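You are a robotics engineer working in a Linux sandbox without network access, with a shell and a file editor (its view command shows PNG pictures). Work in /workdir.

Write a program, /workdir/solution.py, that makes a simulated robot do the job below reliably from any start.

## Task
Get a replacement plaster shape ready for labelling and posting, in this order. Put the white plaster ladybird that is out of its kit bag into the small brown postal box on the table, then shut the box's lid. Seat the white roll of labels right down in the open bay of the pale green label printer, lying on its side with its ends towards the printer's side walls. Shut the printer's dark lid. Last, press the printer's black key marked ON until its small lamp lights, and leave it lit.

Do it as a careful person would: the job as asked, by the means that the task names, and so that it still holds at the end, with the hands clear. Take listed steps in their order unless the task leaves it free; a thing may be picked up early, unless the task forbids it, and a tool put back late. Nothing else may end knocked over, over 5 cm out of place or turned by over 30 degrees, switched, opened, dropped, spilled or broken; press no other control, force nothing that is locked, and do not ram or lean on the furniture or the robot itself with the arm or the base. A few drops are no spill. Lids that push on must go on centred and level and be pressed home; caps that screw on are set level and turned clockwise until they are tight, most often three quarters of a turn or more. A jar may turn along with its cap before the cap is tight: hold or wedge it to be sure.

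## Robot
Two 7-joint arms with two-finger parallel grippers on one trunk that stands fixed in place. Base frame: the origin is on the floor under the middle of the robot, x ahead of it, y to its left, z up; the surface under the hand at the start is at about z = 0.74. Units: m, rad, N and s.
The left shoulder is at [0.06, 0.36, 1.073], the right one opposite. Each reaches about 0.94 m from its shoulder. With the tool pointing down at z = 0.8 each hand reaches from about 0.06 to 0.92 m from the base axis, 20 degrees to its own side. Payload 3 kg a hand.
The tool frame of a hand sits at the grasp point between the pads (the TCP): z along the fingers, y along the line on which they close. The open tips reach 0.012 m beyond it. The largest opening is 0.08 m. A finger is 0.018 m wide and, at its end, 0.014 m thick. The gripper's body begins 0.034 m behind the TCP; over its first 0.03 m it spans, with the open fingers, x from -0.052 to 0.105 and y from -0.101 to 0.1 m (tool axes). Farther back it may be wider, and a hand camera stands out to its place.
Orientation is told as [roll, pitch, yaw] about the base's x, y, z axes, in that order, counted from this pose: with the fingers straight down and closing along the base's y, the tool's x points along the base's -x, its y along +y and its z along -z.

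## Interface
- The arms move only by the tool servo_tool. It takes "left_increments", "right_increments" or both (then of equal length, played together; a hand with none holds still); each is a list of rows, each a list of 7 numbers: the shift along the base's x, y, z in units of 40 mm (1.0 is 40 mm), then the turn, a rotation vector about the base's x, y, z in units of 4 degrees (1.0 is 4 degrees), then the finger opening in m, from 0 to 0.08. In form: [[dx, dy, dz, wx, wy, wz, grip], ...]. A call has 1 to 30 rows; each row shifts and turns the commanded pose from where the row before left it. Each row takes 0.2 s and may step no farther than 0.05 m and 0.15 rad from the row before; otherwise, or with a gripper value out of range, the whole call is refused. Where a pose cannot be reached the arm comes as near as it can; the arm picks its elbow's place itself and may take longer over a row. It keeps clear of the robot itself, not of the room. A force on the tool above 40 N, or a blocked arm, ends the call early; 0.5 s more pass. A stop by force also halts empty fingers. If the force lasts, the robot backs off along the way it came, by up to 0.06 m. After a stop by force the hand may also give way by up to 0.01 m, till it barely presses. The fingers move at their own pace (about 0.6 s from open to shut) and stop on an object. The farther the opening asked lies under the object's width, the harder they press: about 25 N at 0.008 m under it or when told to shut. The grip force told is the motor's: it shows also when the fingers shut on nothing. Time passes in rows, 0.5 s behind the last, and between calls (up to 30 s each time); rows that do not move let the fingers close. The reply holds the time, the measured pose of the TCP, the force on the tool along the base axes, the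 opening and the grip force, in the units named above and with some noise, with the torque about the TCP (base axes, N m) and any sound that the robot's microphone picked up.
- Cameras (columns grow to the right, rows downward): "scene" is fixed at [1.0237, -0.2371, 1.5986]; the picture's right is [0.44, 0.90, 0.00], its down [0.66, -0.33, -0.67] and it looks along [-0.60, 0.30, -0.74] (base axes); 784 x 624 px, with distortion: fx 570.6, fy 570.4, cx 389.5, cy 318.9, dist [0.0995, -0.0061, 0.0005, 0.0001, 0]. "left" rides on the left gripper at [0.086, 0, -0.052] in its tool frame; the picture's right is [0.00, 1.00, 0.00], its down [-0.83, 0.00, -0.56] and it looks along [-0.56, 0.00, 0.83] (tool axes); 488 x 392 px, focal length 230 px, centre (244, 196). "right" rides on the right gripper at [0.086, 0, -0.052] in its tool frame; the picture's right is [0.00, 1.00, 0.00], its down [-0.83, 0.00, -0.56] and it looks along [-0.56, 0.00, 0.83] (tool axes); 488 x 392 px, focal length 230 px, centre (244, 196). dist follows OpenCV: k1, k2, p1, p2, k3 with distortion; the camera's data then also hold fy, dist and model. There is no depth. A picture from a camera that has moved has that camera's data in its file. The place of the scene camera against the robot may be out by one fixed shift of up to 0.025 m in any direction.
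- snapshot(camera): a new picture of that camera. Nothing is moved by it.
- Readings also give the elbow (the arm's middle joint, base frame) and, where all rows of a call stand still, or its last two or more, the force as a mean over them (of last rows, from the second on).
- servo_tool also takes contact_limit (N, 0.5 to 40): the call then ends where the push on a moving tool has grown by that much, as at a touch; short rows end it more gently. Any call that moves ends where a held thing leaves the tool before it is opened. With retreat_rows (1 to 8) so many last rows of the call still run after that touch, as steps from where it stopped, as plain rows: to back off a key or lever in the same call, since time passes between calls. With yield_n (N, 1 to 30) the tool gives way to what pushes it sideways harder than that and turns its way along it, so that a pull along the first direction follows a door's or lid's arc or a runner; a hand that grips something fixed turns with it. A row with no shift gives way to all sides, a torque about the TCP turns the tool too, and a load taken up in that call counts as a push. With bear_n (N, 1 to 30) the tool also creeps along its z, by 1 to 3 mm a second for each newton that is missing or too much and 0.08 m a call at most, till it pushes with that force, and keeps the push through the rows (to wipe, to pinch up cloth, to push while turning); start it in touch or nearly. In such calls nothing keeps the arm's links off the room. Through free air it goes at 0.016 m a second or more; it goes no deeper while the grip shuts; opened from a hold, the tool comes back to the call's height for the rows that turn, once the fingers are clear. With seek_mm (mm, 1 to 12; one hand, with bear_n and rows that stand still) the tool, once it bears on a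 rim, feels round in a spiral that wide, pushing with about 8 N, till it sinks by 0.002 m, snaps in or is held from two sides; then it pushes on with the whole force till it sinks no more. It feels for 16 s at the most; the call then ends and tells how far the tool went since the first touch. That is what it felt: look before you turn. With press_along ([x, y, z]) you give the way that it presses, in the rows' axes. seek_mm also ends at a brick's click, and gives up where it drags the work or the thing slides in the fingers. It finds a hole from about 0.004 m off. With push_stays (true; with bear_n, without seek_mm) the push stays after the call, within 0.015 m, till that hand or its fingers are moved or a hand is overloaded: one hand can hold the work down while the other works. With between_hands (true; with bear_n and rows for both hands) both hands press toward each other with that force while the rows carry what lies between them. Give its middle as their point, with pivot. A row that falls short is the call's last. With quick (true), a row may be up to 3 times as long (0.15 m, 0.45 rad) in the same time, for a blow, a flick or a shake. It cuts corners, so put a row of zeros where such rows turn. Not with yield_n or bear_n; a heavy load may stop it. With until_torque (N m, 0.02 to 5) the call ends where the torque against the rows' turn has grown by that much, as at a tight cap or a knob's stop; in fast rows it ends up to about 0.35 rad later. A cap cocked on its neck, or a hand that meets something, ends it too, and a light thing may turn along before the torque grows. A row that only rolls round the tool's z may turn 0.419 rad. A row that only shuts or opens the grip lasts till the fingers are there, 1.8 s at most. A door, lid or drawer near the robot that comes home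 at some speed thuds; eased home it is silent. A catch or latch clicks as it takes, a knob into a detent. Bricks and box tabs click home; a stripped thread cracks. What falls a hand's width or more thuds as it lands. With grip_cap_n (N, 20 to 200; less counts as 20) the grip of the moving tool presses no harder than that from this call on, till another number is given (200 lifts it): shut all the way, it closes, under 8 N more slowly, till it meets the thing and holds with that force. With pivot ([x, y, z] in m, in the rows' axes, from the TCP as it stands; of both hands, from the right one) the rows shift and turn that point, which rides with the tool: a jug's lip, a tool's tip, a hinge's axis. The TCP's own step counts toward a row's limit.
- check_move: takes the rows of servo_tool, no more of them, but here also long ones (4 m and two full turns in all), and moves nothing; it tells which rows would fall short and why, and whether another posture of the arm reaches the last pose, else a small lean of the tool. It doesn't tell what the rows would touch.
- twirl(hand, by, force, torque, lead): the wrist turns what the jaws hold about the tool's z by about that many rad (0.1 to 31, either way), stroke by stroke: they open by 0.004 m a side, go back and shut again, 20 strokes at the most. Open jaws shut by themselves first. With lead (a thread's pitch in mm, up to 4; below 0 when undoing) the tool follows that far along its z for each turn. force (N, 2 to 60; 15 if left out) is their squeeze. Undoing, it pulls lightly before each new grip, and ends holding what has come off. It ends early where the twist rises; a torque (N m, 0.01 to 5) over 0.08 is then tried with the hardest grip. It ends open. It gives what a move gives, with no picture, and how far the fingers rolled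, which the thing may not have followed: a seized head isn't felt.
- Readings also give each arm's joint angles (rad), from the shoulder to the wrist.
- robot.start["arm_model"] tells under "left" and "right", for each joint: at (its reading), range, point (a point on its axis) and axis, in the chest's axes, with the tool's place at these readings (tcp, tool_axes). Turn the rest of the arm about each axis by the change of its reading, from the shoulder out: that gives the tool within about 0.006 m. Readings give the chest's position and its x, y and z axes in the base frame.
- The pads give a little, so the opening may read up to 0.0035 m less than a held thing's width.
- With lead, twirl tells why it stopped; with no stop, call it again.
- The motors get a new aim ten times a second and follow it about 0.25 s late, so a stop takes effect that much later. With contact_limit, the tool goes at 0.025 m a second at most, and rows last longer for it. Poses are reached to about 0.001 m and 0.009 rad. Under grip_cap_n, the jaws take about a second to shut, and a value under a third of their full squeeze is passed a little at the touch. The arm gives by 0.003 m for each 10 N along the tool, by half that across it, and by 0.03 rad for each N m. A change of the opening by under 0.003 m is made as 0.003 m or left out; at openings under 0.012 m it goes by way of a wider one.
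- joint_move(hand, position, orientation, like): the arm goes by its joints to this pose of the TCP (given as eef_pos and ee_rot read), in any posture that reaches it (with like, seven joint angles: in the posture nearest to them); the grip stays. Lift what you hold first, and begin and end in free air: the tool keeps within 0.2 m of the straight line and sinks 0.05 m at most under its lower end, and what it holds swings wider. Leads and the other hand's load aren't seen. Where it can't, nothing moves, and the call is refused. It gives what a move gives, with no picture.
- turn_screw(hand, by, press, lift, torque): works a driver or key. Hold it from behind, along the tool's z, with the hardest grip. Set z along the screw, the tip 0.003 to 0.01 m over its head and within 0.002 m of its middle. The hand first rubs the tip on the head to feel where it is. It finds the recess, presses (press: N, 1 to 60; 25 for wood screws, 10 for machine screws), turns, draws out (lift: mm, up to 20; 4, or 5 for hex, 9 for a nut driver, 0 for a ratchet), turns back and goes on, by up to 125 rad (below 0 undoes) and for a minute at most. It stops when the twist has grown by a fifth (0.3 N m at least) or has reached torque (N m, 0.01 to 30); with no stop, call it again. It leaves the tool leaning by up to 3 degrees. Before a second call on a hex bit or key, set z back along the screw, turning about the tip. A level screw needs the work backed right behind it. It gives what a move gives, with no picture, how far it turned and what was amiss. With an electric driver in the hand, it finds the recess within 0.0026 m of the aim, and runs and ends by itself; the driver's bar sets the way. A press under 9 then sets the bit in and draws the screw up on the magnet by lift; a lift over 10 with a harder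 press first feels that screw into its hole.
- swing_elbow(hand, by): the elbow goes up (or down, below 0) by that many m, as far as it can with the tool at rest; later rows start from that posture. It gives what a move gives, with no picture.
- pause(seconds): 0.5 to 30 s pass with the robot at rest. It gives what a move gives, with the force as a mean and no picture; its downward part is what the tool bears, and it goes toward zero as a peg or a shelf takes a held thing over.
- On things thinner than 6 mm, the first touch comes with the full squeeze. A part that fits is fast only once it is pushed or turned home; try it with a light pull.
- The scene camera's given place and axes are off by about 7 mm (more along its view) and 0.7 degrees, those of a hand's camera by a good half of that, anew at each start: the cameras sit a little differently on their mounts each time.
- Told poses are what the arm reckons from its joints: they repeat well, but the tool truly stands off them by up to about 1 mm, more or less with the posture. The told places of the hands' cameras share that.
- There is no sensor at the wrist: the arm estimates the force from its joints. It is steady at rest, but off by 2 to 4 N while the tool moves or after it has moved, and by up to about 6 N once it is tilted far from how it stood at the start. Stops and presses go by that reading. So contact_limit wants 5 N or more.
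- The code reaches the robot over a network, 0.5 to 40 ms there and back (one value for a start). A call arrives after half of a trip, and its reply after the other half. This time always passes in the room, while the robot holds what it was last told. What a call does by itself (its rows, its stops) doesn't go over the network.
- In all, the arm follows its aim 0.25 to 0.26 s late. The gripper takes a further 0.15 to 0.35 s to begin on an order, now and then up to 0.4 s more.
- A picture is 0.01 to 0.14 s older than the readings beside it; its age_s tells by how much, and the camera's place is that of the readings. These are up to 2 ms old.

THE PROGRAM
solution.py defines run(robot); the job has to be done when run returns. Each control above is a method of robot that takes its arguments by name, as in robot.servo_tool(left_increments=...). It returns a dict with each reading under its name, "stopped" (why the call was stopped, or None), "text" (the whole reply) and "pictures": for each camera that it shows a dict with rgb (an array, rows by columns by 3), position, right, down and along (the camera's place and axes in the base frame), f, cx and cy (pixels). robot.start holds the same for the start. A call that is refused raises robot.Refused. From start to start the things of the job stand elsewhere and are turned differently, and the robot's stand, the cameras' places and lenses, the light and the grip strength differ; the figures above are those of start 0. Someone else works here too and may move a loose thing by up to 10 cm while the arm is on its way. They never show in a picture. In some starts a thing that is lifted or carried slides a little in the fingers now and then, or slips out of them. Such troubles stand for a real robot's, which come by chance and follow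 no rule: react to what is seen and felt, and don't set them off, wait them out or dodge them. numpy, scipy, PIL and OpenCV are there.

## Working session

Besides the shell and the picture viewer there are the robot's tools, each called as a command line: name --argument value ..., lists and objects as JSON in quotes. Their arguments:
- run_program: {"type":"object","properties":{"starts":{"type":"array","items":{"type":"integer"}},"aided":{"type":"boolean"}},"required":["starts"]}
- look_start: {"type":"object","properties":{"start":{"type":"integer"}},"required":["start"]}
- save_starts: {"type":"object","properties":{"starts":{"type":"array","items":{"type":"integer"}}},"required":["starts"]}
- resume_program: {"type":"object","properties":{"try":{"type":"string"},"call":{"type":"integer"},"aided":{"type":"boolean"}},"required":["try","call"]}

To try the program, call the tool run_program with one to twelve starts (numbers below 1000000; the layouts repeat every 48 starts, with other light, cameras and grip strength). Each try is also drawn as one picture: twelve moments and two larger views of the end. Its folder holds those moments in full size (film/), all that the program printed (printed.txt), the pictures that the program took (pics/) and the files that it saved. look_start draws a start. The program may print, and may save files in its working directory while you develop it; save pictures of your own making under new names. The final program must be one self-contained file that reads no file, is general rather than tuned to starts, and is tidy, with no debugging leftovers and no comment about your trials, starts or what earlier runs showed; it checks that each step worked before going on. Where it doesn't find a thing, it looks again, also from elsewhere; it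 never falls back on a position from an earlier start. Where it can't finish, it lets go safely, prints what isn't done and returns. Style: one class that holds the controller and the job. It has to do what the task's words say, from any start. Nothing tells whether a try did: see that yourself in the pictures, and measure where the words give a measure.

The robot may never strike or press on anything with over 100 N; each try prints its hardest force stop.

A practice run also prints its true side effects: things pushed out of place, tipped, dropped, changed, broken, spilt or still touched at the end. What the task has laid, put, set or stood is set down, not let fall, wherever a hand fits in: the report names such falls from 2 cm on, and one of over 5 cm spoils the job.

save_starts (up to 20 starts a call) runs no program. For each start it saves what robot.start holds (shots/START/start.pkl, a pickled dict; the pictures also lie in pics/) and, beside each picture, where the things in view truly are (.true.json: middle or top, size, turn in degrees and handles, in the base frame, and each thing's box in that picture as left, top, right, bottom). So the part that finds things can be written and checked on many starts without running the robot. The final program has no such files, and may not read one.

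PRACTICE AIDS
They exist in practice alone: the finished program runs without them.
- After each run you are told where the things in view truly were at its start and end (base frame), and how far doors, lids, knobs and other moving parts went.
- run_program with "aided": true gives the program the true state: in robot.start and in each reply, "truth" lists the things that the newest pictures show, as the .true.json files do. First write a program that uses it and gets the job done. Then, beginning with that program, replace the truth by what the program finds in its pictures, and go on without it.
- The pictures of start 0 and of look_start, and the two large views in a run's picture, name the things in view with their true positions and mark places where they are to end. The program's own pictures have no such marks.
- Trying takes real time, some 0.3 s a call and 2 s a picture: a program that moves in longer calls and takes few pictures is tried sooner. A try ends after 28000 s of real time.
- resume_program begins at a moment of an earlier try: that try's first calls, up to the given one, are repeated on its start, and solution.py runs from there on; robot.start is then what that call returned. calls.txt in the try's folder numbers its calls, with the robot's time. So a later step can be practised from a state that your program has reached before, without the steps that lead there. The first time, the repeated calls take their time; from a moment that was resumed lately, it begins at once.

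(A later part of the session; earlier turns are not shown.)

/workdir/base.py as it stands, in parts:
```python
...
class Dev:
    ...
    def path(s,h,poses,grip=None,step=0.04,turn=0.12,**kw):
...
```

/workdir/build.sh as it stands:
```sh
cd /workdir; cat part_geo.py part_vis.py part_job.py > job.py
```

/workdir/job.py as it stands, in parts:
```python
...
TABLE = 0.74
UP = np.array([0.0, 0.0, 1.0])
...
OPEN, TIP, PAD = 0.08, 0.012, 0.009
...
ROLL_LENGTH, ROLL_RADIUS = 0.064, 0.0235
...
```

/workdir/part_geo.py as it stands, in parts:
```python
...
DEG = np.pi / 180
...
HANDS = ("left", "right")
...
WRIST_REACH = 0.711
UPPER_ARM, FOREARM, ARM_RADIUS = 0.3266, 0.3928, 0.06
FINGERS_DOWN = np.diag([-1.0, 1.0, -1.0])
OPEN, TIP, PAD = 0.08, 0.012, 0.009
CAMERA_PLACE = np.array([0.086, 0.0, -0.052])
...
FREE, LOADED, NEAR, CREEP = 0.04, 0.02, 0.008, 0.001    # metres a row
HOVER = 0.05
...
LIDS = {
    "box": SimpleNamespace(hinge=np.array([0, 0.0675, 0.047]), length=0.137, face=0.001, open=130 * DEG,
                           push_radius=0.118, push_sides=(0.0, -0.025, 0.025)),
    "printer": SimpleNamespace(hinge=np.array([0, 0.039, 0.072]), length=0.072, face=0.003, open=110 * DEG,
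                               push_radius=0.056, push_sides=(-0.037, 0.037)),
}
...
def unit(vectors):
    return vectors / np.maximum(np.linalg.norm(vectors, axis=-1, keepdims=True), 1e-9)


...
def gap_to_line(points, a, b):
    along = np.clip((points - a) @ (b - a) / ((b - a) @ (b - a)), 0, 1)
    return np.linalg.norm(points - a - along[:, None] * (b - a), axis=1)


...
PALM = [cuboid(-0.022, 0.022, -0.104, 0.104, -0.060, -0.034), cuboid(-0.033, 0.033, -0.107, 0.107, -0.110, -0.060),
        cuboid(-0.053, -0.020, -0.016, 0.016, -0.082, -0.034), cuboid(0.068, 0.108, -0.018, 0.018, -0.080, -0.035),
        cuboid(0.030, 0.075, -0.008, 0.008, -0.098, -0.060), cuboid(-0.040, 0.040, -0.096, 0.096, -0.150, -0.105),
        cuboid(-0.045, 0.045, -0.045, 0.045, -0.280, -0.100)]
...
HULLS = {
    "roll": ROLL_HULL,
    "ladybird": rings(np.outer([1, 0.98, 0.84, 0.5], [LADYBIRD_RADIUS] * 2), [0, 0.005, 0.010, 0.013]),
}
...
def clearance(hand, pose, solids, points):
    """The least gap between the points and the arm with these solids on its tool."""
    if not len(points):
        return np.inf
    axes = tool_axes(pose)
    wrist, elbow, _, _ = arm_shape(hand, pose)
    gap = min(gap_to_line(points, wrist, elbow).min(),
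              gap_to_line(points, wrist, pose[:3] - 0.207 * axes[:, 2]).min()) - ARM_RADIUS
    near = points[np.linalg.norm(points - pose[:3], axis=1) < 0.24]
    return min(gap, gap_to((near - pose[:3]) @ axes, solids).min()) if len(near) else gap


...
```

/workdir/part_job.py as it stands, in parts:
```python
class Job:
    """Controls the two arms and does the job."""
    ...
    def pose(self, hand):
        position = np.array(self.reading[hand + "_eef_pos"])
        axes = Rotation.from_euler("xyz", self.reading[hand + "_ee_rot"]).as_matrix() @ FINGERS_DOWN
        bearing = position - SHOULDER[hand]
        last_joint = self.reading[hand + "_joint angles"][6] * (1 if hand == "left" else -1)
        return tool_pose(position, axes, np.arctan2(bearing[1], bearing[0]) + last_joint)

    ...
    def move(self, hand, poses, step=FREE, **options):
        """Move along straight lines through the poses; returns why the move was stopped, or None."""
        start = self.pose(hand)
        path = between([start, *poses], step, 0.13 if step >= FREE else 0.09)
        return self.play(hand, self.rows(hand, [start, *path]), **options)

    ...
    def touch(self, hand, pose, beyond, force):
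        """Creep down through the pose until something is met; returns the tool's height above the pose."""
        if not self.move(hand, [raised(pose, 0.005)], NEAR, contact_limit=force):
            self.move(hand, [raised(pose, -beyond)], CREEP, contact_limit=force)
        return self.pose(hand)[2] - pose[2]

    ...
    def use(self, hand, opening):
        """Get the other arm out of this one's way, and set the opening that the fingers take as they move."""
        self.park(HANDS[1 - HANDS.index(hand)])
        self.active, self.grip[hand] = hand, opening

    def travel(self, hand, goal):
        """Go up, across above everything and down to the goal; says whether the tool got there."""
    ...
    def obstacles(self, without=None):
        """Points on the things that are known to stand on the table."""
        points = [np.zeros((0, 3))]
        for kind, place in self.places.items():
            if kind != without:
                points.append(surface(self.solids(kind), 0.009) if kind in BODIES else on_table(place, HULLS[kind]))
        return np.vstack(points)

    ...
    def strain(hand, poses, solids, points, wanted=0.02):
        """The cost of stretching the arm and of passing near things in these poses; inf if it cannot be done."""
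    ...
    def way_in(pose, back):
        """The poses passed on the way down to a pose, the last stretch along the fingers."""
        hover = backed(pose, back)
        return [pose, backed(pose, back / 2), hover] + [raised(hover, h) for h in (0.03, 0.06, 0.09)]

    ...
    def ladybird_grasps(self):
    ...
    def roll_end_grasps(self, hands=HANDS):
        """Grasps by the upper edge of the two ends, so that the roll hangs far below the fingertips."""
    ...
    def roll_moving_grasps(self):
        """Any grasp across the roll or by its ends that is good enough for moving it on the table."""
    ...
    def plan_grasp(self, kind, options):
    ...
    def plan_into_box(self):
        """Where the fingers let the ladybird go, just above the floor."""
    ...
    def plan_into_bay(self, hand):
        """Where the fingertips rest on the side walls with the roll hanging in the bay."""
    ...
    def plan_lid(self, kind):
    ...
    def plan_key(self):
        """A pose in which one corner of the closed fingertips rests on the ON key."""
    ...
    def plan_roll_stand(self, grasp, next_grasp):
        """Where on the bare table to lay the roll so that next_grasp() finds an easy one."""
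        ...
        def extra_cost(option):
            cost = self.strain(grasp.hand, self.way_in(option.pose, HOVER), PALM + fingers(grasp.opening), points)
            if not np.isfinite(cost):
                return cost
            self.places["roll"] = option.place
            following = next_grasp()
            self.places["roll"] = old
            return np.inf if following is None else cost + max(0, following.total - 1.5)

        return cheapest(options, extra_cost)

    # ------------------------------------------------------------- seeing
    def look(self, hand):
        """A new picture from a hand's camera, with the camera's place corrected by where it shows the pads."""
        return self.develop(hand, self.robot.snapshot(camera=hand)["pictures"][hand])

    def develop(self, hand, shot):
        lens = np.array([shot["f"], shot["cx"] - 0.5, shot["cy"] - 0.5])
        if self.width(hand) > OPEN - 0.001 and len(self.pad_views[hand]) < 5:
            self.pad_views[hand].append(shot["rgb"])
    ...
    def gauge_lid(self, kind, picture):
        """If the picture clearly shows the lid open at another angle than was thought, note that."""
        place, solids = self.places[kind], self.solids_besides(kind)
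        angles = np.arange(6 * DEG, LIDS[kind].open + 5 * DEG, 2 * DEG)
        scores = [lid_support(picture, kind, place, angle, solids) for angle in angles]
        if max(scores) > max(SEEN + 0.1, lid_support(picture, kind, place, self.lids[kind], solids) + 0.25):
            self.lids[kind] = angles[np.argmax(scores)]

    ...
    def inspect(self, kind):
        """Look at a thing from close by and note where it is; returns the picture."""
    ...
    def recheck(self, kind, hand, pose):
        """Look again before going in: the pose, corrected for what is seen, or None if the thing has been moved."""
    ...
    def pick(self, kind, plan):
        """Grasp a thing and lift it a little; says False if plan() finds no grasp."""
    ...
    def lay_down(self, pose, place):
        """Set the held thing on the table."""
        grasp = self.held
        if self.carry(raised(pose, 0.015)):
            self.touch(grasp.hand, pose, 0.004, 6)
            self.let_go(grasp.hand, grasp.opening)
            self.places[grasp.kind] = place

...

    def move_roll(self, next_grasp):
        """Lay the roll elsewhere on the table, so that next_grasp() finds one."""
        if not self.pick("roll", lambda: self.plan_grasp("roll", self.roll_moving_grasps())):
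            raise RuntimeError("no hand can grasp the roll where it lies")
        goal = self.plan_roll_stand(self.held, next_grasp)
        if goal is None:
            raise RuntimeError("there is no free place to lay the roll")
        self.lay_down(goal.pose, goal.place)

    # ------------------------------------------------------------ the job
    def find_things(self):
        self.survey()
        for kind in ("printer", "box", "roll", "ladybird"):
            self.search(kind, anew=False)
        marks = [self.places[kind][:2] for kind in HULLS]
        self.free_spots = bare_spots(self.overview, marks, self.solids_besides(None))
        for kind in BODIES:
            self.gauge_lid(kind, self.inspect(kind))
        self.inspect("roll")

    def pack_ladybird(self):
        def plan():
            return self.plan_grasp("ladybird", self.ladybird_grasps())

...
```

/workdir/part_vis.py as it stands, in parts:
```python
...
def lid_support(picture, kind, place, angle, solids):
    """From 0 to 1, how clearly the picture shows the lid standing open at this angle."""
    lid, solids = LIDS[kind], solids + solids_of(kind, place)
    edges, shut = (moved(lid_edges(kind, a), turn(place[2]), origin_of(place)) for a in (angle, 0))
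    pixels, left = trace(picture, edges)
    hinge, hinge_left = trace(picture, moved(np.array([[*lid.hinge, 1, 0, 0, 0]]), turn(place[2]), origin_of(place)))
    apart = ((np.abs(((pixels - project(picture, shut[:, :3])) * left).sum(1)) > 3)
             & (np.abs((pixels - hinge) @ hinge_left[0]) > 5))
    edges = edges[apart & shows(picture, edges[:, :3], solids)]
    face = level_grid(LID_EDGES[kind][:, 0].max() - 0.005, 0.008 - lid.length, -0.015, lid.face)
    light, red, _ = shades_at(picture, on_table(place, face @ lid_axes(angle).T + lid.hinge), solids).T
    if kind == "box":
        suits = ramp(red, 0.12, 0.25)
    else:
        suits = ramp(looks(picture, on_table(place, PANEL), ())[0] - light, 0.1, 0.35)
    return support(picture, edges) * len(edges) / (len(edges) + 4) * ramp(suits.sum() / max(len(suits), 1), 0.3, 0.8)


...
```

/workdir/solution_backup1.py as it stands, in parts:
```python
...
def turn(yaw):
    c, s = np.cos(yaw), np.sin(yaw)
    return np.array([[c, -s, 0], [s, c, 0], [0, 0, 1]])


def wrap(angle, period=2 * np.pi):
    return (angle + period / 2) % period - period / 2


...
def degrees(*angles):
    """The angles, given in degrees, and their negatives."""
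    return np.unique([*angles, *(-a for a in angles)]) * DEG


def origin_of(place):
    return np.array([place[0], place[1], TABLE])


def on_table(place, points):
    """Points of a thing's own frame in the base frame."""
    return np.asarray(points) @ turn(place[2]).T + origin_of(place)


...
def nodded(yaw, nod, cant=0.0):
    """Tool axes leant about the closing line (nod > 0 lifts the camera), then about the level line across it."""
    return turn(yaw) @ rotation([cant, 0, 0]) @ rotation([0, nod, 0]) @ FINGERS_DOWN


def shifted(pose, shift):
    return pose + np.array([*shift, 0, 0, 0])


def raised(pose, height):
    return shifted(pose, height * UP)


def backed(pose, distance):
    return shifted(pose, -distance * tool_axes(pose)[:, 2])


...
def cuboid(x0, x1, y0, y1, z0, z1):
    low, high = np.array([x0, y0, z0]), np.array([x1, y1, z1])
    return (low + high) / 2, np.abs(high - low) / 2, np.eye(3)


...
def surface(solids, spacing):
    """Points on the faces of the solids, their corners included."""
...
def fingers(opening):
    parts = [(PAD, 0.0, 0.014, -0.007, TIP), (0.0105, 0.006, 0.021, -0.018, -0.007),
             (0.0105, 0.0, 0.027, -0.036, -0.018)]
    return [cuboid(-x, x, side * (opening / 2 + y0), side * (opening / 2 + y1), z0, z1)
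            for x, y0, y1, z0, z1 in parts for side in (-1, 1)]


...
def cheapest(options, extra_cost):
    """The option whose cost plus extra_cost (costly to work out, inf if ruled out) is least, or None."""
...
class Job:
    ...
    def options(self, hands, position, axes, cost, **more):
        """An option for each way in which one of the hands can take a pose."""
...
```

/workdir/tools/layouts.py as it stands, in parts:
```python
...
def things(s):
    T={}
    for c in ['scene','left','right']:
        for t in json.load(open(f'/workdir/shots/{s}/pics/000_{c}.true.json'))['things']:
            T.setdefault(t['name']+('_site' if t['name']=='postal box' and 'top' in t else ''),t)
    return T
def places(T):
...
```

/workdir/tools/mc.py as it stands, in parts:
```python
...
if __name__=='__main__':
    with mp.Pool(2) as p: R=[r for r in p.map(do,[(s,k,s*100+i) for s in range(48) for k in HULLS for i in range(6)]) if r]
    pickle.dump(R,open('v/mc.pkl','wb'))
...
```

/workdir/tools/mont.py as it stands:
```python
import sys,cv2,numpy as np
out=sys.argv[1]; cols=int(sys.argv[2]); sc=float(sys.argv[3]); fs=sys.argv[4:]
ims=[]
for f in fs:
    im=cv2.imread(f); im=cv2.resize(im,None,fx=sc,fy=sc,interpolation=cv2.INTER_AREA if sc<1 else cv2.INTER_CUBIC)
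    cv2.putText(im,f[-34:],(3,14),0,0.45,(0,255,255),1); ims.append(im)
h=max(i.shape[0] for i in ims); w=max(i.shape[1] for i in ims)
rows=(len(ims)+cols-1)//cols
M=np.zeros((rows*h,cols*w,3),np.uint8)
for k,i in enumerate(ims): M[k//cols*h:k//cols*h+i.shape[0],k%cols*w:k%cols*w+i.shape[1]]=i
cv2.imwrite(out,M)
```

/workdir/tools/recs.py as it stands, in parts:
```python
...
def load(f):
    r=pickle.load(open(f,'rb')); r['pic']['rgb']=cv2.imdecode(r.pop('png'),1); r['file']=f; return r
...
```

```bash
cd /workdir && python - <<'E'
import re
s=open('part_geo.py').read()
s=s.replace("UPPER_ARM, FOREARM, ARM_RADIUS = 0.3266, 0.3928, 0.06\n","UPPER_ARM, FOREARM, ARM_RADIUS = 0.3266, 0.3928, 0.06\nBULGE = {\"left\": 0.075, \"right\": -0.075}    # how far the forearm stands out sideways at the wrist\n")
s=s.replace("""    gap = min(gap_to_line(points, wrist, elbow).min(),
              gap_to_line(points, wrist, pose[:3] - 0.207 * axes[:, 2]).min()) - ARM_RADIUS
""","""    foot = pose[:3] - 0.207 * axes[:, 2]
    bulge = wrist + BULGE[hand] * unit(np.cross(axes[:, 2], foot - wrist))
    links = ((foot, wrist), (wrist, elbow), (bulge, elbow))
    gap = min(gap_to_line(points, a, b).min() for a, b in links) - ARM_RADIUS
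""")
open('part_geo.py','w').write(s)
s=open('part_vis.py').read()
s=s.replace("left).sum(1)) > 3)\n","left).sum(1)) > 4)\n")
open('part_vis.py','w').write(s)
s=open('part_job.py').read()
s=s.replace("np.arange(6 * DEG, LIDS","np.arange(14 * DEG, LIDS")
open('part_job.py','w').write(s)
E
sh build.sh; cat > tools/plantest.py <<'E'
"""All plans at the true places of the 48 layouts."""
import sys,pickle,time; sys.path[:0]=['/workdir','/workdir/tools']
from data import *; import multiprocessing as mp
def mk(s):
    j=Job(SimpleNamespace(start=pickle.load(open(f'shots/{s}/start.pkl','rb')))); j.places=places(things(s)); return j
def f(o): return '%s%4.1f'%(o.hand[0],o.total) if o else ' NONE'
def do(s):
    j=mk(s); o=['%2d'%s]; t=time.time()
    g=j.plan_grasp('ladybird',j.ladybird_grasps()); o+=['lb',f(g)]
    if g: j.held=g; j.active=g.hand; o+=['box',f(j.plan_into_box())]; j.held=None
    else: o+=['mv',f(j.plan_grasp('roll',j.roll_moving_grasps()))]
    del j.places['ladybird']; o+=['lid',f(j.plan_lid('box'))]; j.lids['box']=0
    ways=[j.plan_into_bay(h) for h in HANDS]; o+=['bay',*map(f,ways)]; ways=[w for w in ways if w]
    hands=[w.hand for w in ways if w.total<min(x.total for x in ways)+3]
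    g=j.plan_grasp('roll',j.roll_end_grasps(hands)); o+=['roll',f(g), '     ' if g else f(j.plan_grasp('roll',j.roll_moving_grasps()))]
    del j.places['roll']; o+=['plid',f(j.plan_lid('printer'))]; j.lids['printer']=0; o+=['key',f(j.plan_key()),'%.0fs'%(time.time()-t)]
    return ' '.join(o)
if __name__=='__main__':
    with mp.Pool(2) as p: print('\n'.join(p.map(do,[int(a) for a in sys.argv[1:]] or range(48),1)))
E
OMP_NUM_THREADS=1 OPENBLAS_NUM_THREADS=1 python tools/plantest.py
```

```text
 0 lb l 0.0 box l 1.0 lid r 1.0 bay l 1.3 r 2.5 roll l 0.1       plid l 1.1 key l 1.9 3s
 1 lb l 0.0 box l 2.0 lid l 0.3 bay l 1.2 r 1.7 roll l 1.1       plid l 1.2 key l 1.8 1s
 2 lb l 0.0 box l 0.9 lid r 0.9 bay l 3.1 r 3.9 roll l 2.4       plid r 8.8 key l 1.8 3s
 3 lb l 0.0 box l 1.4 lid l 0.2 bay l 1.1 r 1.8 roll r 6.3       plid l 1.3 key l 1.7 1s
 4 lb l 6.6 box l 5.2 lid l 0.0 bay l 0.9 r 3.2 roll l 0.3       plid l 1.5 key l 1.5 4s
 5 lb l 0.4 box l 1.2 lid l 0.3 bay l 0.6 r 1.5 roll  NONE l 2.0 plid l 1.2 key l 1.2 1s
 6 lb l 2.1 box l 3.0 lid l 0.3 bay l 1.1 r10.0 roll l 1.6       plid l 1.3 key l 1.7 2s
 7 lb l 0.1 box l 1.5 lid l 0.2 bay  NONE r 1.8 roll  NONE l 0.1 plid r 1.8 key r 2.5 1s
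 8 lb l 3.3 box l 3.5 lid l 0.2 bay l 1.0 r 4.1 roll l 7.0       plid r 3.0 key l 1.3 3s
 9 lb l 0.0 box l 1.6 lid l 0.0 bay l 2.7 r 1.5 roll l 0.0       plid r 2.0 key r 2.1 2s
10 lb l 0.0 box l 1.1 lid l 0.2 bay l 0.7 r 1.2 roll  NONE r 5.7 plid r 1.8 key l 1.3 2s
11 lb l 5.4 box l 4.1 lid l 0.0 bay l 9.3 r 3.6 roll  NONE l 2.1 plid r 2.1 key r 2.2 2s
12 lb l 0.0 box l 1.6 lid l 0.3 bay l 0.6 r 1.4 roll l 0.3       plid r 2.0 key l 1.2 2s
13 lb l 6.4 box l 2.2 lid l 0.4 bay l 2.9 r 1.4 roll l 0.3       plid l 1.4 key l 1.7 3s
14 lb l 0.0 box l 1.3 lid l 0.4 bay l 0.9 r 3.1 roll r 0.6       plid l 1.5 key l 1.5 2s
15 lb l 0.1 box l 0.9 lid l 0.8 bay l 1.1 r 1.7 roll l 0.1       plid l 1.3 key l 1.7 2s
16 lb l 0.0 box l 1.7 lid l 0.8 bay l 1.2 r 1.7 roll l 0.2       plid l 1.2 key l 1.8 1s
17 lb l 3.3 box l 1.9 lid r 0.9 bay l 1.0 r 1.8 roll l 0.2       plid l 1.4 key l 1.6 2s
18 lb l 0.0 box l 1.4 lid l 0.3 bay l 2.7 r 1.3 roll  NONE l 9.1 plid l 1.4 key l 1.6 2s
19 lb l 0.9 box l 2.4 lid l 0.1 bay l 5.2 r 1.2 roll r 3.6       plid r 3.1 key l 1.5 7s
20 lb l 0.1 box l 0.9 lid r 0.9 bay l 2.6 r 1.5 roll l 0.1       plid l 1.3 key l 2.0 1s
21 lb l 0.0 box l 2.0 lid l 0.2 bay l 0.9 r 1.9 roll l 0.4       plid l 1.4 key l 1.5 1s
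22 lb l 0.0 box l 1.0 lid r 1.0 bay l 0.9 r 1.9 roll l 0.5       plid l 1.4 key l 1.5 2s
23 lb l 8.4 box l 4.3 lid r 0.8 bay l 0.9 r 5.6 roll l 0.2       plid l 1.4 key l 1.5 2s
24 lb l 2.4 box l 1.0 lid l 0.1 bay l 3.4 r11.3 roll l 0.3       plid l 1.3 key l 1.9 1s
25 lb l 2.8 box l 2.9 lid l 0.3 bay l 6.5 r 1.5 roll r 0.7       plid r 2.0 key r 2.1 2s
26 lb l 0.0 box l 1.3 lid l 0.3 bay  NONE r 6.1 roll  NONE l 3.8 plid r 3.0 key r 5.4 3s
27 lb l 0.0 box l 1.3 lid l 0.4 bay l 2.6 r 1.4 roll l 0.0       plid l 1.4 key l 1.8 1s
28 lb l 0.0 box l 1.1 lid l 0.2 bay l 2.6 r 1.4 roll l 3.1       plid l 1.3 key l 1.9 1s
29 lb l 0.0 box l 1.0 lid l 0.1 bay l 2.2 r 1.4 roll l 0.5       plid r 1.9 key l 1.2 1s
30 lb l 2.8 box l 3.3 lid l 0.3 bay l 0.9 r 3.8 roll l 0.2       plid l 1.5 key l 1.5 2s
31 lb l 0.0 box l 1.0 lid r 0.7 bay l 1.3 r 1.6 roll l 2.7       plid l 1.1 key l 1.9 1s
32 lb l 0.0 box l 1.6 lid l 0.0 bay l 2.7 r 1.4 roll l 0.2       plid l 1.4 key l 1.7 2s
33 lb l 0.0 box l 0.9 lid r 0.8 bay l 4.7 r 1.3 roll  NONE l 4.8 plid r 3.8 key r 1.9 3s
34 lb l 0.0 box l 1.0 lid r 0.7 bay l 2.8 r 3.1 roll  NONE  NONE plid r 7.3 key l 1.4 3s
35 lb l 0.0 box l 1.6 lid l 0.0 bay  NONE r 1.3 roll r 1.6       plid r 5.2 key r 1.8 3s
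36 lb l 0.0 box l 0.9 lid r 0.9 bay l 0.9 r 1.2 roll l 6.7       plid l 1.4 key l 1.5 2s
37 lb l 1.9 box l 3.0 lid l 0.4 bay  NONE r 1.4 roll r 1.5       plid r 2.0 key r 2.1 2s
38 lb l 0.3 box l 1.1 lid l 0.2 bay l 2.1 r 1.4 roll l 0.1       plid r 2.0 key l 1.2 1s
39 lb l 0.1 box l 1.1 lid l 0.2 bay  NONE r 1.8 roll  NONE l 2.4 plid r 1.9 key r 2.4 2s
40 lb l 5.5 box l 3.7 lid r 1.0 bay l 0.6 r 1.5 roll r 3.9       plid l 1.4 key l 1.2 3s
41 lb l 0.0 box l 1.6 lid l 0.0 bay l 1.6 r 1.4 roll  NONE r12.3 plid r 2.0 key l 1.2 2s
42 lb l 0.3 box l 1.2 lid l 0.3 bay l 2.6 r 1.4 roll r 0.9       plid l 1.3 key l 1.8 1s
43 lb l 0.0 box l 0.9 lid l 0.0 bay l 0.6 r 1.5 roll l 0.1       plid r 2.0 key l 1.3 1s
44 lb l 0.0 box l 1.4 lid l 0.3 bay  NONE r 2.0 roll r 4.7       plid r 2.1 key r 2.1 1s
45 lb l 3.0 box l 3.5 lid l 0.2 bay l 2.6 r 1.4 roll  NONE r 3.7 plid l 1.4 key l 1.8 2s
46 lb l 0.0 box l 1.6 lid l 0.1 bay  NONE r 3.0 roll  NONE l 6.6 plid r 3.9 key r 3.0 5s
47 lb l 1.5 box l 2.9 lid l 0.2 bay l 2.6 r 1.4 roll l 0.3       plid l 1.4 key l 1.7 2s
```

```bash
cd /workdir && cat tools/top.py | head -30; python tools/mont.py v/m.png 2 1 shots/34/pics/000_scene.png shots/41/pics/000_scene.png 2>&1 | tail -2; ls shots/34 shots/34/pics; python - <<'E'
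import sys; sys.path[:0]=['/workdir','/workdir/tools']
from data import *
for s in (34,41,18,46,3): print(s,places(things(s)))
R=pickle.load(open('v/mc.pkl','rb'))
for r in R:
    if r[2]=='NONE': print(r[0],r[1],r[3],'%.3f'%r[4])
E
```

```text
import sys,pickle; sys.path[:0]=['/workdir','/workdir/tools']
from job import *; from layouts import *
def canvas(j,s,poses=(),size=460):
    im=np.full((size,size,3),255,np.uint8); k=size/0.75
    px=lambda p:(int((0.42-p[1])*k),int((1.0-p[0])*k))
    for h in HANDS:
        for r in (.79,.885): cv2.circle(im,px(SHOULDER[h]),int(r*k),(200,200,255) if h=='left' else (200,255,200),1)
    P=j.obstacles()
    for p in P[np.argsort(P[:,2])]:
        v=int(np.clip((p[2]-TABLE)/.15*255,0,255)); cv2.circle(im,px(p),2,tuple(int(c) for c in cv2.applyColorMap(np.uint8([[v]]),cv2.COLORMAP_JET)[0,0]),-1)
    for h,pose,op in poses:
        for sd in placed(PALM+fingers(op),tool_axes(pose),pose[:3]):
            c=np.array([px(p) for p in surface([sd],1.0)]); cv2.polylines(im,[cv2.convexHull(c)],True,(0,0,0),1)
        w,e,_,_=arm_shape(h,pose); cv2.line(im,px(w),px(e),(0,0,0),2)
    cv2.putText(im,str(s),(5,20),0,.7,(0,0,0),2); cv2.rectangle(im,(0,0),(size-1,size-1),(0,0,0),1)
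    return im
def grid(ims,cols=4):
    ims=ims+[ims[0]*0]*(-len(ims)%cols)
    cv2.imwrite('v/m.png',np.vstack([np.hstack(ims[i:i+cols]) for i in range(0,len(ims),cols)]))
def job(s):
    j=Job(SimpleNamespace(start=pickle.load(open(f'shots/{s}/start.pkl','rb')))); j.places=places(things(s)); return j
if __name__=='__main__':
    grid([canvas(job(s),s) for s in map(int,sys.argv[1:])])
shots/34:
pics
start.pkl

shots/34/pics:
000_left.json
000_left.png
000_left.true.json
000_right.json
000_right.png
000_right.true.json
000_scene.json
000_scene.png
000_scene.true.json
34 {'ladybird': array([0.679, 0.066, 1.92 ]), 'roll': array([ 0.906,  0.072, -1.169]), 'box': array([ 0.463, -0.153, -1.798]), 'printer': array([ 0.818, -0.032, -1.833])}
41 {'ladybird': array([0.676, 0.175, 2.897]), 'roll': array([ 0.873, -0.081,  0.838]), 'box': array([ 0.482, -0.072,  0.838]), 'printer': array([ 0.71 , -0.138, -2.356])}
18 {'ladybird': array([0.747, 0.228, 1.78 ]), 'roll': array([0.898, 0.113, 0.209]), 'box': array([ 0.494, -0.148,  1.536]), 'printer': array([ 0.705,  0.03 , -0.192])}
46 {'ladybird': array([ 0.705,  0.311, -1.309]), 'roll': array([ 0.892,  0.083, -2.758]), 'box': array([0.492, 0.028, 1.065]), 'printer': array([ 0.837, -0.15 , -2.461])}
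3 {'ladybird': array([ 0.795,  0.202, -1.78 ]), 'roll': array([ 0.827, -0.011,  3.054]), 'box': array([ 0.473, -0.163,  1.379]), 'printer': array([0.605, 0.075, 1.85 ])}
3 roll [ 0.901 -0.01   2.914] 0.911
4 ladybird [ 0.549  0.011 -2.577] 0.600
4 ladybird [ 0.552  0.019 -3.382] 0.599
6 ladybird [ 0.606  0.093 -1.821] 0.608
8 roll [0.877 0.049 1.346] 0.874
8 roll [0.908 0.031 1.039] 0.909
11 ladybird [0.907 0.138 0.151] 0.875
13 ladybird [0.61  0.067 1.796] 0.623
24 ladybird [0.832 0.159 3.24 ] 0.798
24 ladybird [0.884 0.203 3.67 ] 0.839
28 roll [ 0.896  0.051 -0.506] 0.891
28 roll [ 0.899  0.049 -1.19 ] 0.894
33 roll [ 0.914 -0.038  1.447] 0.913
34 roll [ 0.919  0.011 -1.296] 0.927
36 roll [ 0.848  0.032 -1.703] 0.853
41 roll [ 0.836 -0.141  0.387] 0.807
41 roll [ 0.913 -0.025  0.266] 0.916
41 roll [ 0.819 -0.103  0.618] 0.802
45 ladybird [ 0.887  0.067 -0.801] 0.877
45 ladybird [ 0.904  0.055 -0.603] 0.898
47 ladybird [0.901 0.095 0.408] 0.882
```

View /workdir/v/m.png

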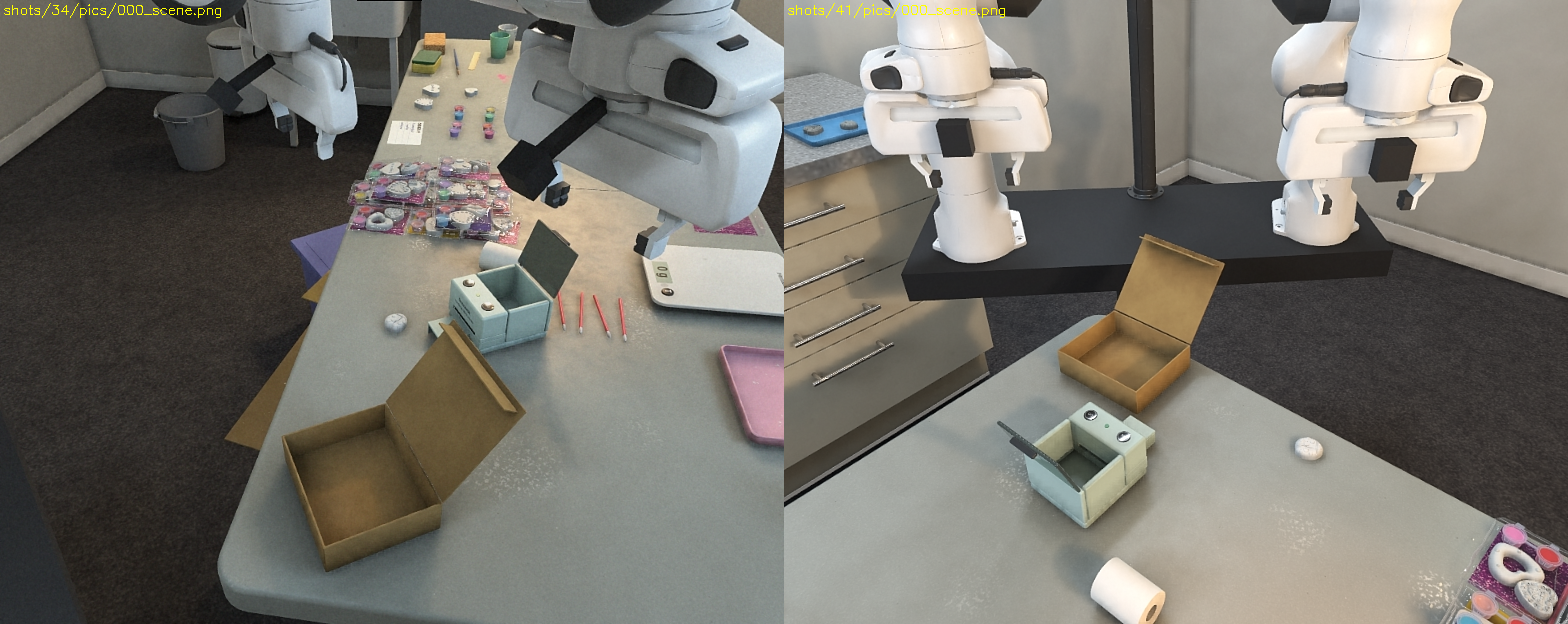

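```bash
cd /workdir && export OMP_NUM_THREADS=1 OPENBLAS_NUM_THREADS=1; sed -i 's/for i in range(6)/for i in range(12)/' tools/mc.py; time python tools/mc.py; grep -l "moved [5-9][0-9]\|moved 1[0-9][0-9]" runs/*/log.txt; grep "moved [2-9][0-9]\|moved 1[0-9][0-9]" runs/*/log.txt | cut -c1-160
```

```text
Counter({('ladybird', 'ok'): 544, ('roll', 'ok'): 478, ('roll', 'move'): 73, ('roll', 'NONE'): 25, ('ladybird', 'NONE'): 25, ('ladybird', 'roll'): 7})
3 roll [ 0.901 -0.01   2.914] 0.911
3 roll [0.892 0.018 3.26 ] 0.900
4 ladybird [ 0.549  0.011 -2.577] 0.600
4 ladybird [ 0.552  0.019 -3.382] 0.599
6 ladybird [ 0.606  0.093 -1.821] 0.608
6 ladybird [ 0.602  0.102 -2.243] 0.601
8 roll [0.877 0.049 1.346] 0.874
8 roll [0.908 0.031 1.039] 0.909
8 roll [0.899 0.048 1.299] 0.895
8 roll [0.887 0.045 1.481] 0.884
8 roll [0.874 0.085 1.333] 0.859
8 ladybird [0.849 0.109 2.633] 0.828
8 ladybird [0.833 0.099 2.143] 0.816
11 ladybird [0.907 0.138 0.151] 0.875
11 ladybird [0.898 0.147 0.097] 0.864
11 ladybird [0.903 0.151 0.593] 0.869
13 ladybird [0.61  0.067 1.796] 0.623
23 ladybird [ 0.912  0.114 -2.998] 0.887
23 ladybird [ 0.909  0.117 -3.431] 0.883
24 ladybird [0.832 0.159 3.24 ] 0.798
24 ladybird [0.884 0.203 3.67 ] 0.839
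24 ladybird [0.834 0.178 3.052] 0.795
24 ladybird [0.867 0.133 3.117] 0.838
28 roll [ 0.896  0.051 -0.506] 0.891
28 roll [ 0.899  0.049 -1.19 ] 0.894
28 roll [ 0.904  0.069 -0.474] 0.893
28 roll [ 0.889  0.034 -0.361] 0.891
28 roll [ 0.913  0.057 -1.491] 0.905
33 roll [ 0.914 -0.038  1.447] 0.913
33 roll [0.918 0.019 1.108] 0.924
34 roll [ 0.919  0.011 -1.296] 0.927
36 roll [ 0.848  0.032 -1.703] 0.853
36 roll [ 0.902  0.071 -1.003] 0.890
38 ladybird [0.538 0.089 1.618] 0.549
40 ladybird [ 0.863  0.002 -1.466] 0.879
40 ladybird [ 0.853 -0.037 -0.633] 0.856
40 ladybird [ 0.835 -0.015 -1.141] 0.849
41 roll [ 0.836 -0.141  0.387] 0.807
41 roll [ 0.913 -0.025  0.266] 0.916
41 roll [ 0.819 -0.103  0.618] 0.802
41 roll [ 0.87  -0.153  1.139] 0.836
41 roll [ 0.809 -0.075  0.326] 0.801
41 roll [ 0.831 -0.097  1.078] 0.815
41 roll [ 0.876 -0.14   0.736] 0.845
42 ladybird [ 0.604  0.128 -3.199] 0.591
45 ladybird [ 0.882  0.099 -0.404] 0.863
45 ladybird [ 0.887  0.067 -0.801] 0.877
45 ladybird [ 0.904  0.055 -0.603] 0.898
46 roll [ 0.918  0.047 -2.3  ] 0.913
47 ladybird [0.901 0.095 0.408] 0.882
runs/011_start10/log.txt:  find p10 t71 ladybird watch/recheck/pick 0.91 [0.748 0.266 0.   ] err 0.1 moved 43
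runs/012_start65/log.txt:  find p8 t61 ladybird watch/recheck/pick 0.99 [ 0.858  0.132 -0.   ] err 3.2 moved 47
runs/012_start65/log.txt:  find p9 t62 ladybird watch/recheck/pick 0.88 [ 0.878  0.087 -0.   ] err 1.1 moved 49
real	1m56.313s
user	3m41.475s
sys	0m1.841s
```

```bash
cd /workdir && export OMP_NUM_THREADS=1 OPENBLAS_NUM_THREADS=1; cat > /tmp/ex.py <<'E'
import sys; sys.path[:0]=['/workdir','/workdir/tools']
from data import *; from mc import mk; import multiprocessing as mp
R=[r for r in pickle.load(open('v/mc.pkl','rb')) if r[2]=='NONE']+[(34,'roll','NONE',mk(34).places['roll'],.894)]
def do(r):
    s,k,_,q,d=r; j=mk(s); rng=np.random.default_rng(0)
    if k=='roll': del j.places['ladybird']; j.lids['box']=0
    else: del j.places['roll']
    j.places[k]=q; out=[]
    tips=surface(fingers(OPEN),1.0); U=rng.uniform
    O=[]
    for _ in range(20000):
        if k=='roll':
            middle=origin_of(q)+ROLL_RADIUS*UP
            if rng.random()<.6:
                skew,nod,cant,slide=U(-30,30)*DEG,U(-30,58)*DEG,U(-35,35)*DEG,U(0,.022)
                if slide+.028*abs(skew)>.026: continue
                axes=nodded(q[2]+rng.choice([0,np.pi])+skew,nod,cant); along=turn(q[2])[:,0]
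                pos=middle-.008*axes[:,2]-slide*np.sign(along@axes[:,2])*along
                if pos[2]+(tips@axes[2]).min()<TABLE+.002: continue
                O+=j.options(HANDS,pos,axes,abs(skew)*6+abs(cant)*3+80*slide,opening=.07,d=('across',skew/DEG,nod/DEG,cant/DEG,slide*1000))
            else:
                skew,nod,cant=U(-9,9)*DEG,U(-30,58)*DEG,U(-9,9)*DEG
                axes=nodded(q[2]+rng.choice([-1,1])*np.pi/2+skew,nod,cant)
                O+=j.options(HANDS,middle-.028*axes[:,2],axes,abs(skew)*12+abs(cant)*6,opening=OPEN,d=('ends',skew/DEG,nod/DEG,cant/DEG))
        else:
            yaw,nod,cant=U(0,360)*DEG,U(-45,52)*DEG,U(-8,8)*DEG
            axes=nodded(yaw,nod,cant); sp=surface([cuboid(-PAD,PAD,0,0,-.006,TIP)],.003)@axes.T; lo=sp[:,2].min(); m=sp[sp[:,2]<lo+.007].mean(0)
            O+=j.options(HANDS,origin_of(q)-[m[0],m[1],lo-.0015-.022*abs(cant)],axes,abs(cant)*10,opening=.05,d=('pinch',yaw/DEG,nod/DEG,cant/DEG))
    g=j.plan_grasp(k,O[:6000]); out.append(g and (g.hand[0],round(g.total,1),g.d[0],np.round(g.d[1:])))
    O=[]; tip=surface(fingers(0)[:2],.003)
    for _ in range(5000):
        yaw,nod=U(0,360)*DEG,U(-50,55)*DEG
        if k=='roll':
            if abs(wrap(yaw-q[2],np.pi))>62*DEG: continue
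            cant=0; top=on_table(q,[U(-.024,.024),0,2*ROLL_RADIUS])
        else: cant=U(-45,45)*DEG; top=on_table(q,[0,0,.013])
        axes=nodded(yaw,nod,cant); sp=tip@axes.T; m=sp[sp[:,2]<sp[:,2].min()+.0005].mean(0)
        O+=j.options(HANDS,top-m,axes,0,opening=0,d=('drag',yaw/DEG,nod/DEG,cant/DEG))
    g=j.plan_grasp(k,O); out.append(g and (g.hand[0],round(g.total,1),np.round(g.d[1:])))
    return ' '.join(map(str,[s,k,'%.3f'%d,*out])).replace('np.float64','').replace('array','')
with mp.Pool(2) as p: print('\n'.join(p.map(do,R,1)))
E
time python /tmp/ex.py
```

```text
3 roll 0.911 None ('r', (6.5), ([ 33., -42.,   0.]))
3 roll 0.900 None ('l', (5.3), ([320., -38.,   0.]))
4 ladybird 0.600 ('r', (7.5), 'pinch', ([149.,  24.,   8.])) ('r', (4.3), ([150.,  27.,   8.]))
4 ladybird 0.599 ('l', (6.7), 'pinch', ([148.,  13.,   5.])) ('r', (4.1), ([150.,  27.,   8.]))
6 ladybird 0.608 None None
6 ladybird 0.601 None None
8 roll 0.874 None ('l', (7.6), ([314., -33.,   0.]))
8 roll 0.909 None None
8 roll 0.895 None None
8 roll 0.884 None ('l', (10.0), ([318., -35.,   0.]))
8 roll 0.859 ('l', (10.3), 'ends', ([ -8., -26.,  -8.])) ('l', (5.5), ([313., -27.,   0.]))
8 ladybird 0.828 ('l', (11.0), 'pinch', ([94., 40., -5.])) ('l', (4.3), ([215.,   2.,  18.]))
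8 ladybird 0.816 ('l', (11.5), 'pinch', ([88., 43., -6.])) ('l', (6.2), ([ 65.,  24., -19.]))
11 ladybird 0.875 None ('l', (10.6), ([132.,  51.,   2.]))
11 ladybird 0.864 ('l', (7.8), 'pinch', ([183.,  27.,   7.])) ('l', (5.5), ([167.,  30.,   8.]))
11 ladybird 0.869 ('l', (11.3), 'pinch', ([167.,  30.,   8.])) ('l', (6.4), ([161.,  31.,   6.]))
13 ladybird 0.623 ('l', (8.8), 'pinch', ([287., -23.,  -7.])) ('l', (5.9), ([89., 27.,  5.]))
23 ladybird 0.887 None ('l', (10.7), ([177.,  50.,  -8.]))
23 ladybird 0.883 None ('l', (6.7), ([165.,  42.,   9.]))
24 ladybird 0.798 None ('l', (6.6), ([ 30.,  14., -25.]))
24 ladybird 0.839 None ('l', (9.6), ([231., -10.,  27.]))
24 ladybird 0.795 ('l', (7.5), 'pinch', ([16., -0., -2.])) ('l', (5.4), ([ 30.,  14., -25.]))
24 ladybird 0.838 None None
28 roll 0.891 ('l', (9.5), 'across', ([ 6., 29.,  9., 21.])) ('l', (4.1), ([344., -28.,   0.]))
28 roll 0.894 None ('l', (5.2), ([317., -37.,   0.]))
28 roll 0.893 ('l', (11.3), 'across', ([  4., -30.,  -7.,  21.])) ('l', (4.2), ([344., -28.,   0.]))
28 roll 0.891 None ('l', (4.1), ([344., -28.,   0.]))
28 roll 0.905 None None
33 roll 0.913 None None
33 roll 0.924 None None
34 roll 0.927 None None
36 roll 0.853 ('l', (14.6), 'across', ([14., 45., -7., 19.])) ('l', (6.6), ([323., -21.,   0.]))
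36 roll 0.890 ('l', (10.2), 'across', ([ 2., 47., -1., 17.])) ('l', (7.2), ([154.,  29.,   0.]))
38 ladybird 0.549 None ('l', (9.8), ([222., -30., -26.]))
40 ladybird 0.879 ('l', (12.7), 'pinch', ([155.,  40.,   5.])) ('l', (6.4), ([158.,  39.,  14.]))
40 ladybird 0.856 ('r', (9.5), 'pinch', ([254.,  35.,   7.])) ('r', (7.7), ([ 23., -26.,  23.]))
40 ladybird 0.849 ('l', (6.9), 'pinch', ([173.,  28.,   8.])) ('l', (5.1), ([350., -24., -18.]))
41 roll 0.807 None None
41 roll 0.916 None None
41 roll 0.802 None ('r', (6.5), ([ 76., -11.,   0.]))
41 roll 0.836 ('r', (10.8), 'ends', ([ 6.,  8., -9.])) ('r', (5.4), ([190.,  11.,   0.]))
41 roll 0.801 ('r', (9.7), 'across', ([ 17.,   0., -10.,  17.])) ('r', (2.9), ([31., -6.,  0.]))
41 roll 0.815 ('r', (9.0), 'across', ([-20.,   4.,  18.,  10.])) ('r', (5.2), ([202.,  14.,   0.]))
41 roll 0.845 None ('r', (6.1), ([207.,  12.,   0.]))
42 ladybird 0.591 ('l', (6.9), 'pinch', ([235., -21.,   7.])) ('l', (6.1), ([80., 19., 24.]))
45 ladybird 0.863 ('l', (8.1), 'pinch', ([115.,  37.,  -8.])) ('l', (6.1), ([113.,  41., -13.]))
45 ladybird 0.877 None ('l', (10.2), ([125.,  51.,   8.]))
45 ladybird 0.898 None None
46 roll 0.913 None None
47 ladybird 0.882 ('l', (12.2), 'pinch', ([155.,  41.,  -8.])) ('l', (7.2), ([165.,  42.,   9.]))
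34 roll 0.894 ('l', (12.9), 'across', ([13., 50., -9., 13.])) ('l', (5.5), ([317., -37.,   0.]))
real	6m21.126s
user	12m6.151s
sys	0m0.386s
```

```bash
cd /workdir && python - <<'E'
s=open('part_job.py').read()
old=s[s.index("            if not np.isfinite(cost):\n                return cost\n            self.places[\"roll\"] = option.place"):s.index("    # ------------------------------------------------------------- seeing")]
new='''            return cost if cost == np.inf else cost + max(0, self.cost_at("roll", option.place, next_grasp) - 1.5)

        return cheapest(options, extra_cost)

    def cost_at(self, kind, place, plan):
        """What plan() would cost if a thing lay at another place."""
        old, self.places[kind] = self.places[kind], place
        option = plan()
        self.places[kind] = old
        return np.inf if option is None else option.total

    def presses_on(self, kind):
        """Poses in which an edge of the closed fingertips lies on top of the ladybird, or across the top of the roll."""
        place, top = self.places[kind], HULLS[kind][:, 2].max()
        corners = surface(fingers(0)[:2], 1.0)
        nods = degrees(6, 14, 22, 30, 37, 44, 50)
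        if kind == "roll":
            ways = itertools.product(np.r_[-60:61:12, 120:241:12] * DEG, nods, [0], (-0.021, -0.01, 0, 0.01, 0.021))
        else:
            ways = itertools.product(np.arange(0, 360, 15) * DEG, nods, degrees(0, 8, 18, 28), [0])
        options = []
        for yaw, nod, cant, along in ways:
            axes = nodded(place[2] + yaw, nod, cant)
            spread = corners @ axes.T
            lowest = spread[spread[:, 2] < spread[:, 2].min() + 1e-4].mean(0)
            cost = 40 * abs(along) + 3 * abs(cant) + (kind == "roll") * abs(np.sin(yaw))
            options += self.options(HANDS, on_table(place, [along, 0, top]) - lowest, axes, cost)
        return options

    def plan_drag(self, kind, next_grasp):
        """A stroke that slides the thing over the bare table to where next_grasp() finds one; the roll goes endwise."""
        old, points, tool = self.places[kind], self.obstacles(without=kind), PALM + fingers(0)
        hull, low = on_table(old, HULLS[kind]), points[points[:, 2] < TABLE + 0.05]
        presses = [press for press in self.presses_on(kind)
                   if self.strain(press.hand, self.way_in(press.pose, HOVER), tool, points) < np.inf]
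        slides = []
        for way, length in itertools.product(range(0, 360, 180 if kind == "roll" else 20), (0.035, 0.055, 0.08)):
            shift = length * turn(old[2] + way * DEG)[:, 0]
            place = old + [*shift[:2], 0]
            if (np.linalg.norm(self.free_spots - place[:2], axis=1) < 0.035).any() and all(
                    gap_to_line(low, point + 0.2 * shift, point + shift).min() > 0.008 for point in hull[::3]):
                slides.append(SimpleNamespace(shift=shift, place=place, cost=30 * length))

        def extra_cost(slide):
            slide.press = cheapest(presses, lambda press: self.strain(
                press.hand, self.way_in(press.pose, HOVER) + self.way_in(shifted(press.pose, slide.shift), HOVER)
                + [shifted(press.pose, k * slide.shift) for k in (0.25, 0.5, 0.75)], tool, points))
            if slide.press is None:
                return np.inf
            return slide.press.total + min(self.cost_at(kind, slide.place, next_grasp), 30 + 50 * np.hypot(*slide.place[:2]))

        return cheapest(slides, extra_cost)

'''
s=s.replace(old,new)
old=s[s.index("    def move_roll(self"):s.index("    # ------------------------------------------------------------ the job")]
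new='''    def drag(self, kind, next_grasp):
        """Slide a thing that cannot be grasped where it lies, with the closed fingertips on top of it."""
        slide = self.plan_drag(kind, next_grasp)
        if slide is None:
            raise RuntimeError(f"no hand can get at the {kind} where it lies")
        hand, pose = slide.press.hand, slide.press.pose
        self.use(hand, 0.0)
        pose = self.recheck(kind, hand, pose) if self.travel(hand, backed(pose, HOVER)) else None
        if pose is None:
            return
        if not self.move(hand, [raised(pose, 0.012)], NEAR, contact_limit=7):
            height = self.touch(hand, pose, 0.004, 7)
            print("drag touch", height, self.reading[hand + "_ft_force"], slide.shift, pose)
            if height < 0.005:
                self.move(hand, [shifted(self.pose(hand), slide.shift)], NEAR / 2)
                print("drag end", self.pose(hand), self.reading[hand + "_ft_force"])
                self.places[kind] = slide.place
        clear = raised(self.pose(hand), 0.008)
        self.move(hand, [clear, backed(clear, HOVER)], NEAR)

    def move_roll(self, next_grasp):
        """Lay the roll elsewhere on the table, so that next_grasp() finds one."""
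        def plan():
            return self.plan_grasp("roll", self.roll_moving_grasps())

        if not self.pick("roll", plan):
            return self.drag("roll", plan)
        goal = self.plan_roll_stand(self.held, next_grasp)
        if goal is None:
            raise RuntimeError("there is no free place to lay the roll")
        self.lay_down(goal.pose, goal.place)

'''
s=s.replace(old,new)
s=s.replace('''            else:
                self.inspect("roll")
                self.move_roll(plan)
                self.inspect("roll")
''','''            elif self.cost_at("roll", np.zeros(3), plan) == np.inf:
                self.drag("ladybird", plan)
            else:
                self.inspect("roll")
                self.move_roll(plan)
                self.inspect("roll")
''')
open('part_job.py','w').write(s)
E
sh build.sh
```

```text
(no output)
```

run_program --starts '[34]' --aided true

```text
start 34: the program ran to its end; ended at 297 s after 137 calls; force stops 0; side effects: none; picture: runs/013_start34/film.png
truly, at the start (base frame, m): plaster ladybird middle [0.679, 0.066, 0.746], turned 110.0 degrees; postal box top [0.463, -0.153, 0.743], turned -103.0 degrees; postal box lid middle [0.575, -0.18, 0.845], turned to 130.0 degrees (shut 0.0, open 130.0); label roll middle [0.906, 0.072, 0.764], turned -67.0 degrees; label roll bay top [0.818, -0.032, 0.752], turned -105.0 degrees; printer lid middle [0.869, -0.046, 0.848], turned to 110.0 degrees (shut 0.0, open 110.0); printer power key middle [0.773, 0.011, 0.81], slid to -0.0 (shut 0.0, open 0.002); printer print key middle [0.757, -0.047, 0.81], slid to -0.0 (shut 0.0, open 0.002); label printer middle [0.778, -0.022, 0.775], turned -105.0 degrees; postal box middle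 [0.463, -0.153, 0.762], turned -103.0 degrees; plaster heart ring middle [0.83, 0.32, 0.747], turned -134.0 degrees; red and pink paint strip middle [0.809, 0.348, 0.748], turned -142.0 degrees; ring painting kit middle [0.834, 0.326, 0.749], turned -137.0 degrees; self-seal flap middle [0.869, 0.286, 0.749], turned to 0.0 degrees (shut 0.0, open 165.0); crimson and blue paint strip middle [0.915, 0.236, 0.766], turned -138.0 degrees; red and peach paint strip middle [0.886, 0.271, 0.748], turned -142.0 degrees
truly, at the end (base frame, m): postal box top [0.459, -0.152, 0.743], turned -103.0 degrees; postal box lid middle [0.451, -0.15, 0.785], turned to -0.0 degrees (shut 0.0, open 130.0); label roll middle [0.81, -0.034, 0.776], turned 73.0 degrees; printer lid middle [0.816, -0.037, 0.813], turned to -0.0 degrees (shut 0.0, open 110.0); printer power key middle [0.772, 0.008, 0.81], slid to -0.0 (shut 0.0, open 0.002)
truly, parts that move: postal box lid turns from 0 (shut) to 130 (open) degrees: 130 at the start, -0 to 130 on the way, -0 at the end; printer lid turns from 0 (shut) to 110 (open) degrees: 110 at the start, -0 to 110 on the way, -0 at the end; printer power key slides from 0 (shut) to 2 (open) mm: -0 at the start, -0 to 1.4 on the way, -0 at the end; printer print key slides from 0 (shut) to 2 (open) mm: -0 at the start, -0 to -0 on the way, -0 at the end; self-seal flap turns from 0 (shut) to 165 (open) degrees: 0 at the start, 0 to 0 on the way, 0 at the end; blue paint lid turns from 0 (shut) to 150 (open) degrees: -0 at the start, -0 to -0 on the way, -0 at the end; peach paint lid turns from 0 (shut) to 150 (open) degrees: -0 at the start, -0 to -0 on the way, -0 at the end; crimson paint lid turns from 0 (shut) to 150 (open) degrees: -0 at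 the start, -0 to -0 on the way, -0 at the end
  survey again 0.1200 ['search', 'find_things']
  STOP t79 ['close_on', 'pick'] stopped in row 7 (left hand): the force on the tool changed by as much as was asked; the commanded pose now li [ 0.682  0.063  0.753 -0.524 -0.003  0.005]
  move_roll [0.907 0.07  1.995]
drag touch 0.0007 [-2.3, 1.0, 6.6] [-0.033  0.073  0.   ] [ 0.898  0.091  0.802 -0.716 -0.424 -0.487]
drag end [ 0.865  0.165  0.798 -0.714 -0.421 -0.492] [-0.2, -0.8, 0.4]
  find p24 t166 roll watch/inspect/load_roll 0.77 [0.903 0.085 1.998] err 2.8 moved 65
  move_roll [0.903 0.085 1.997]
```

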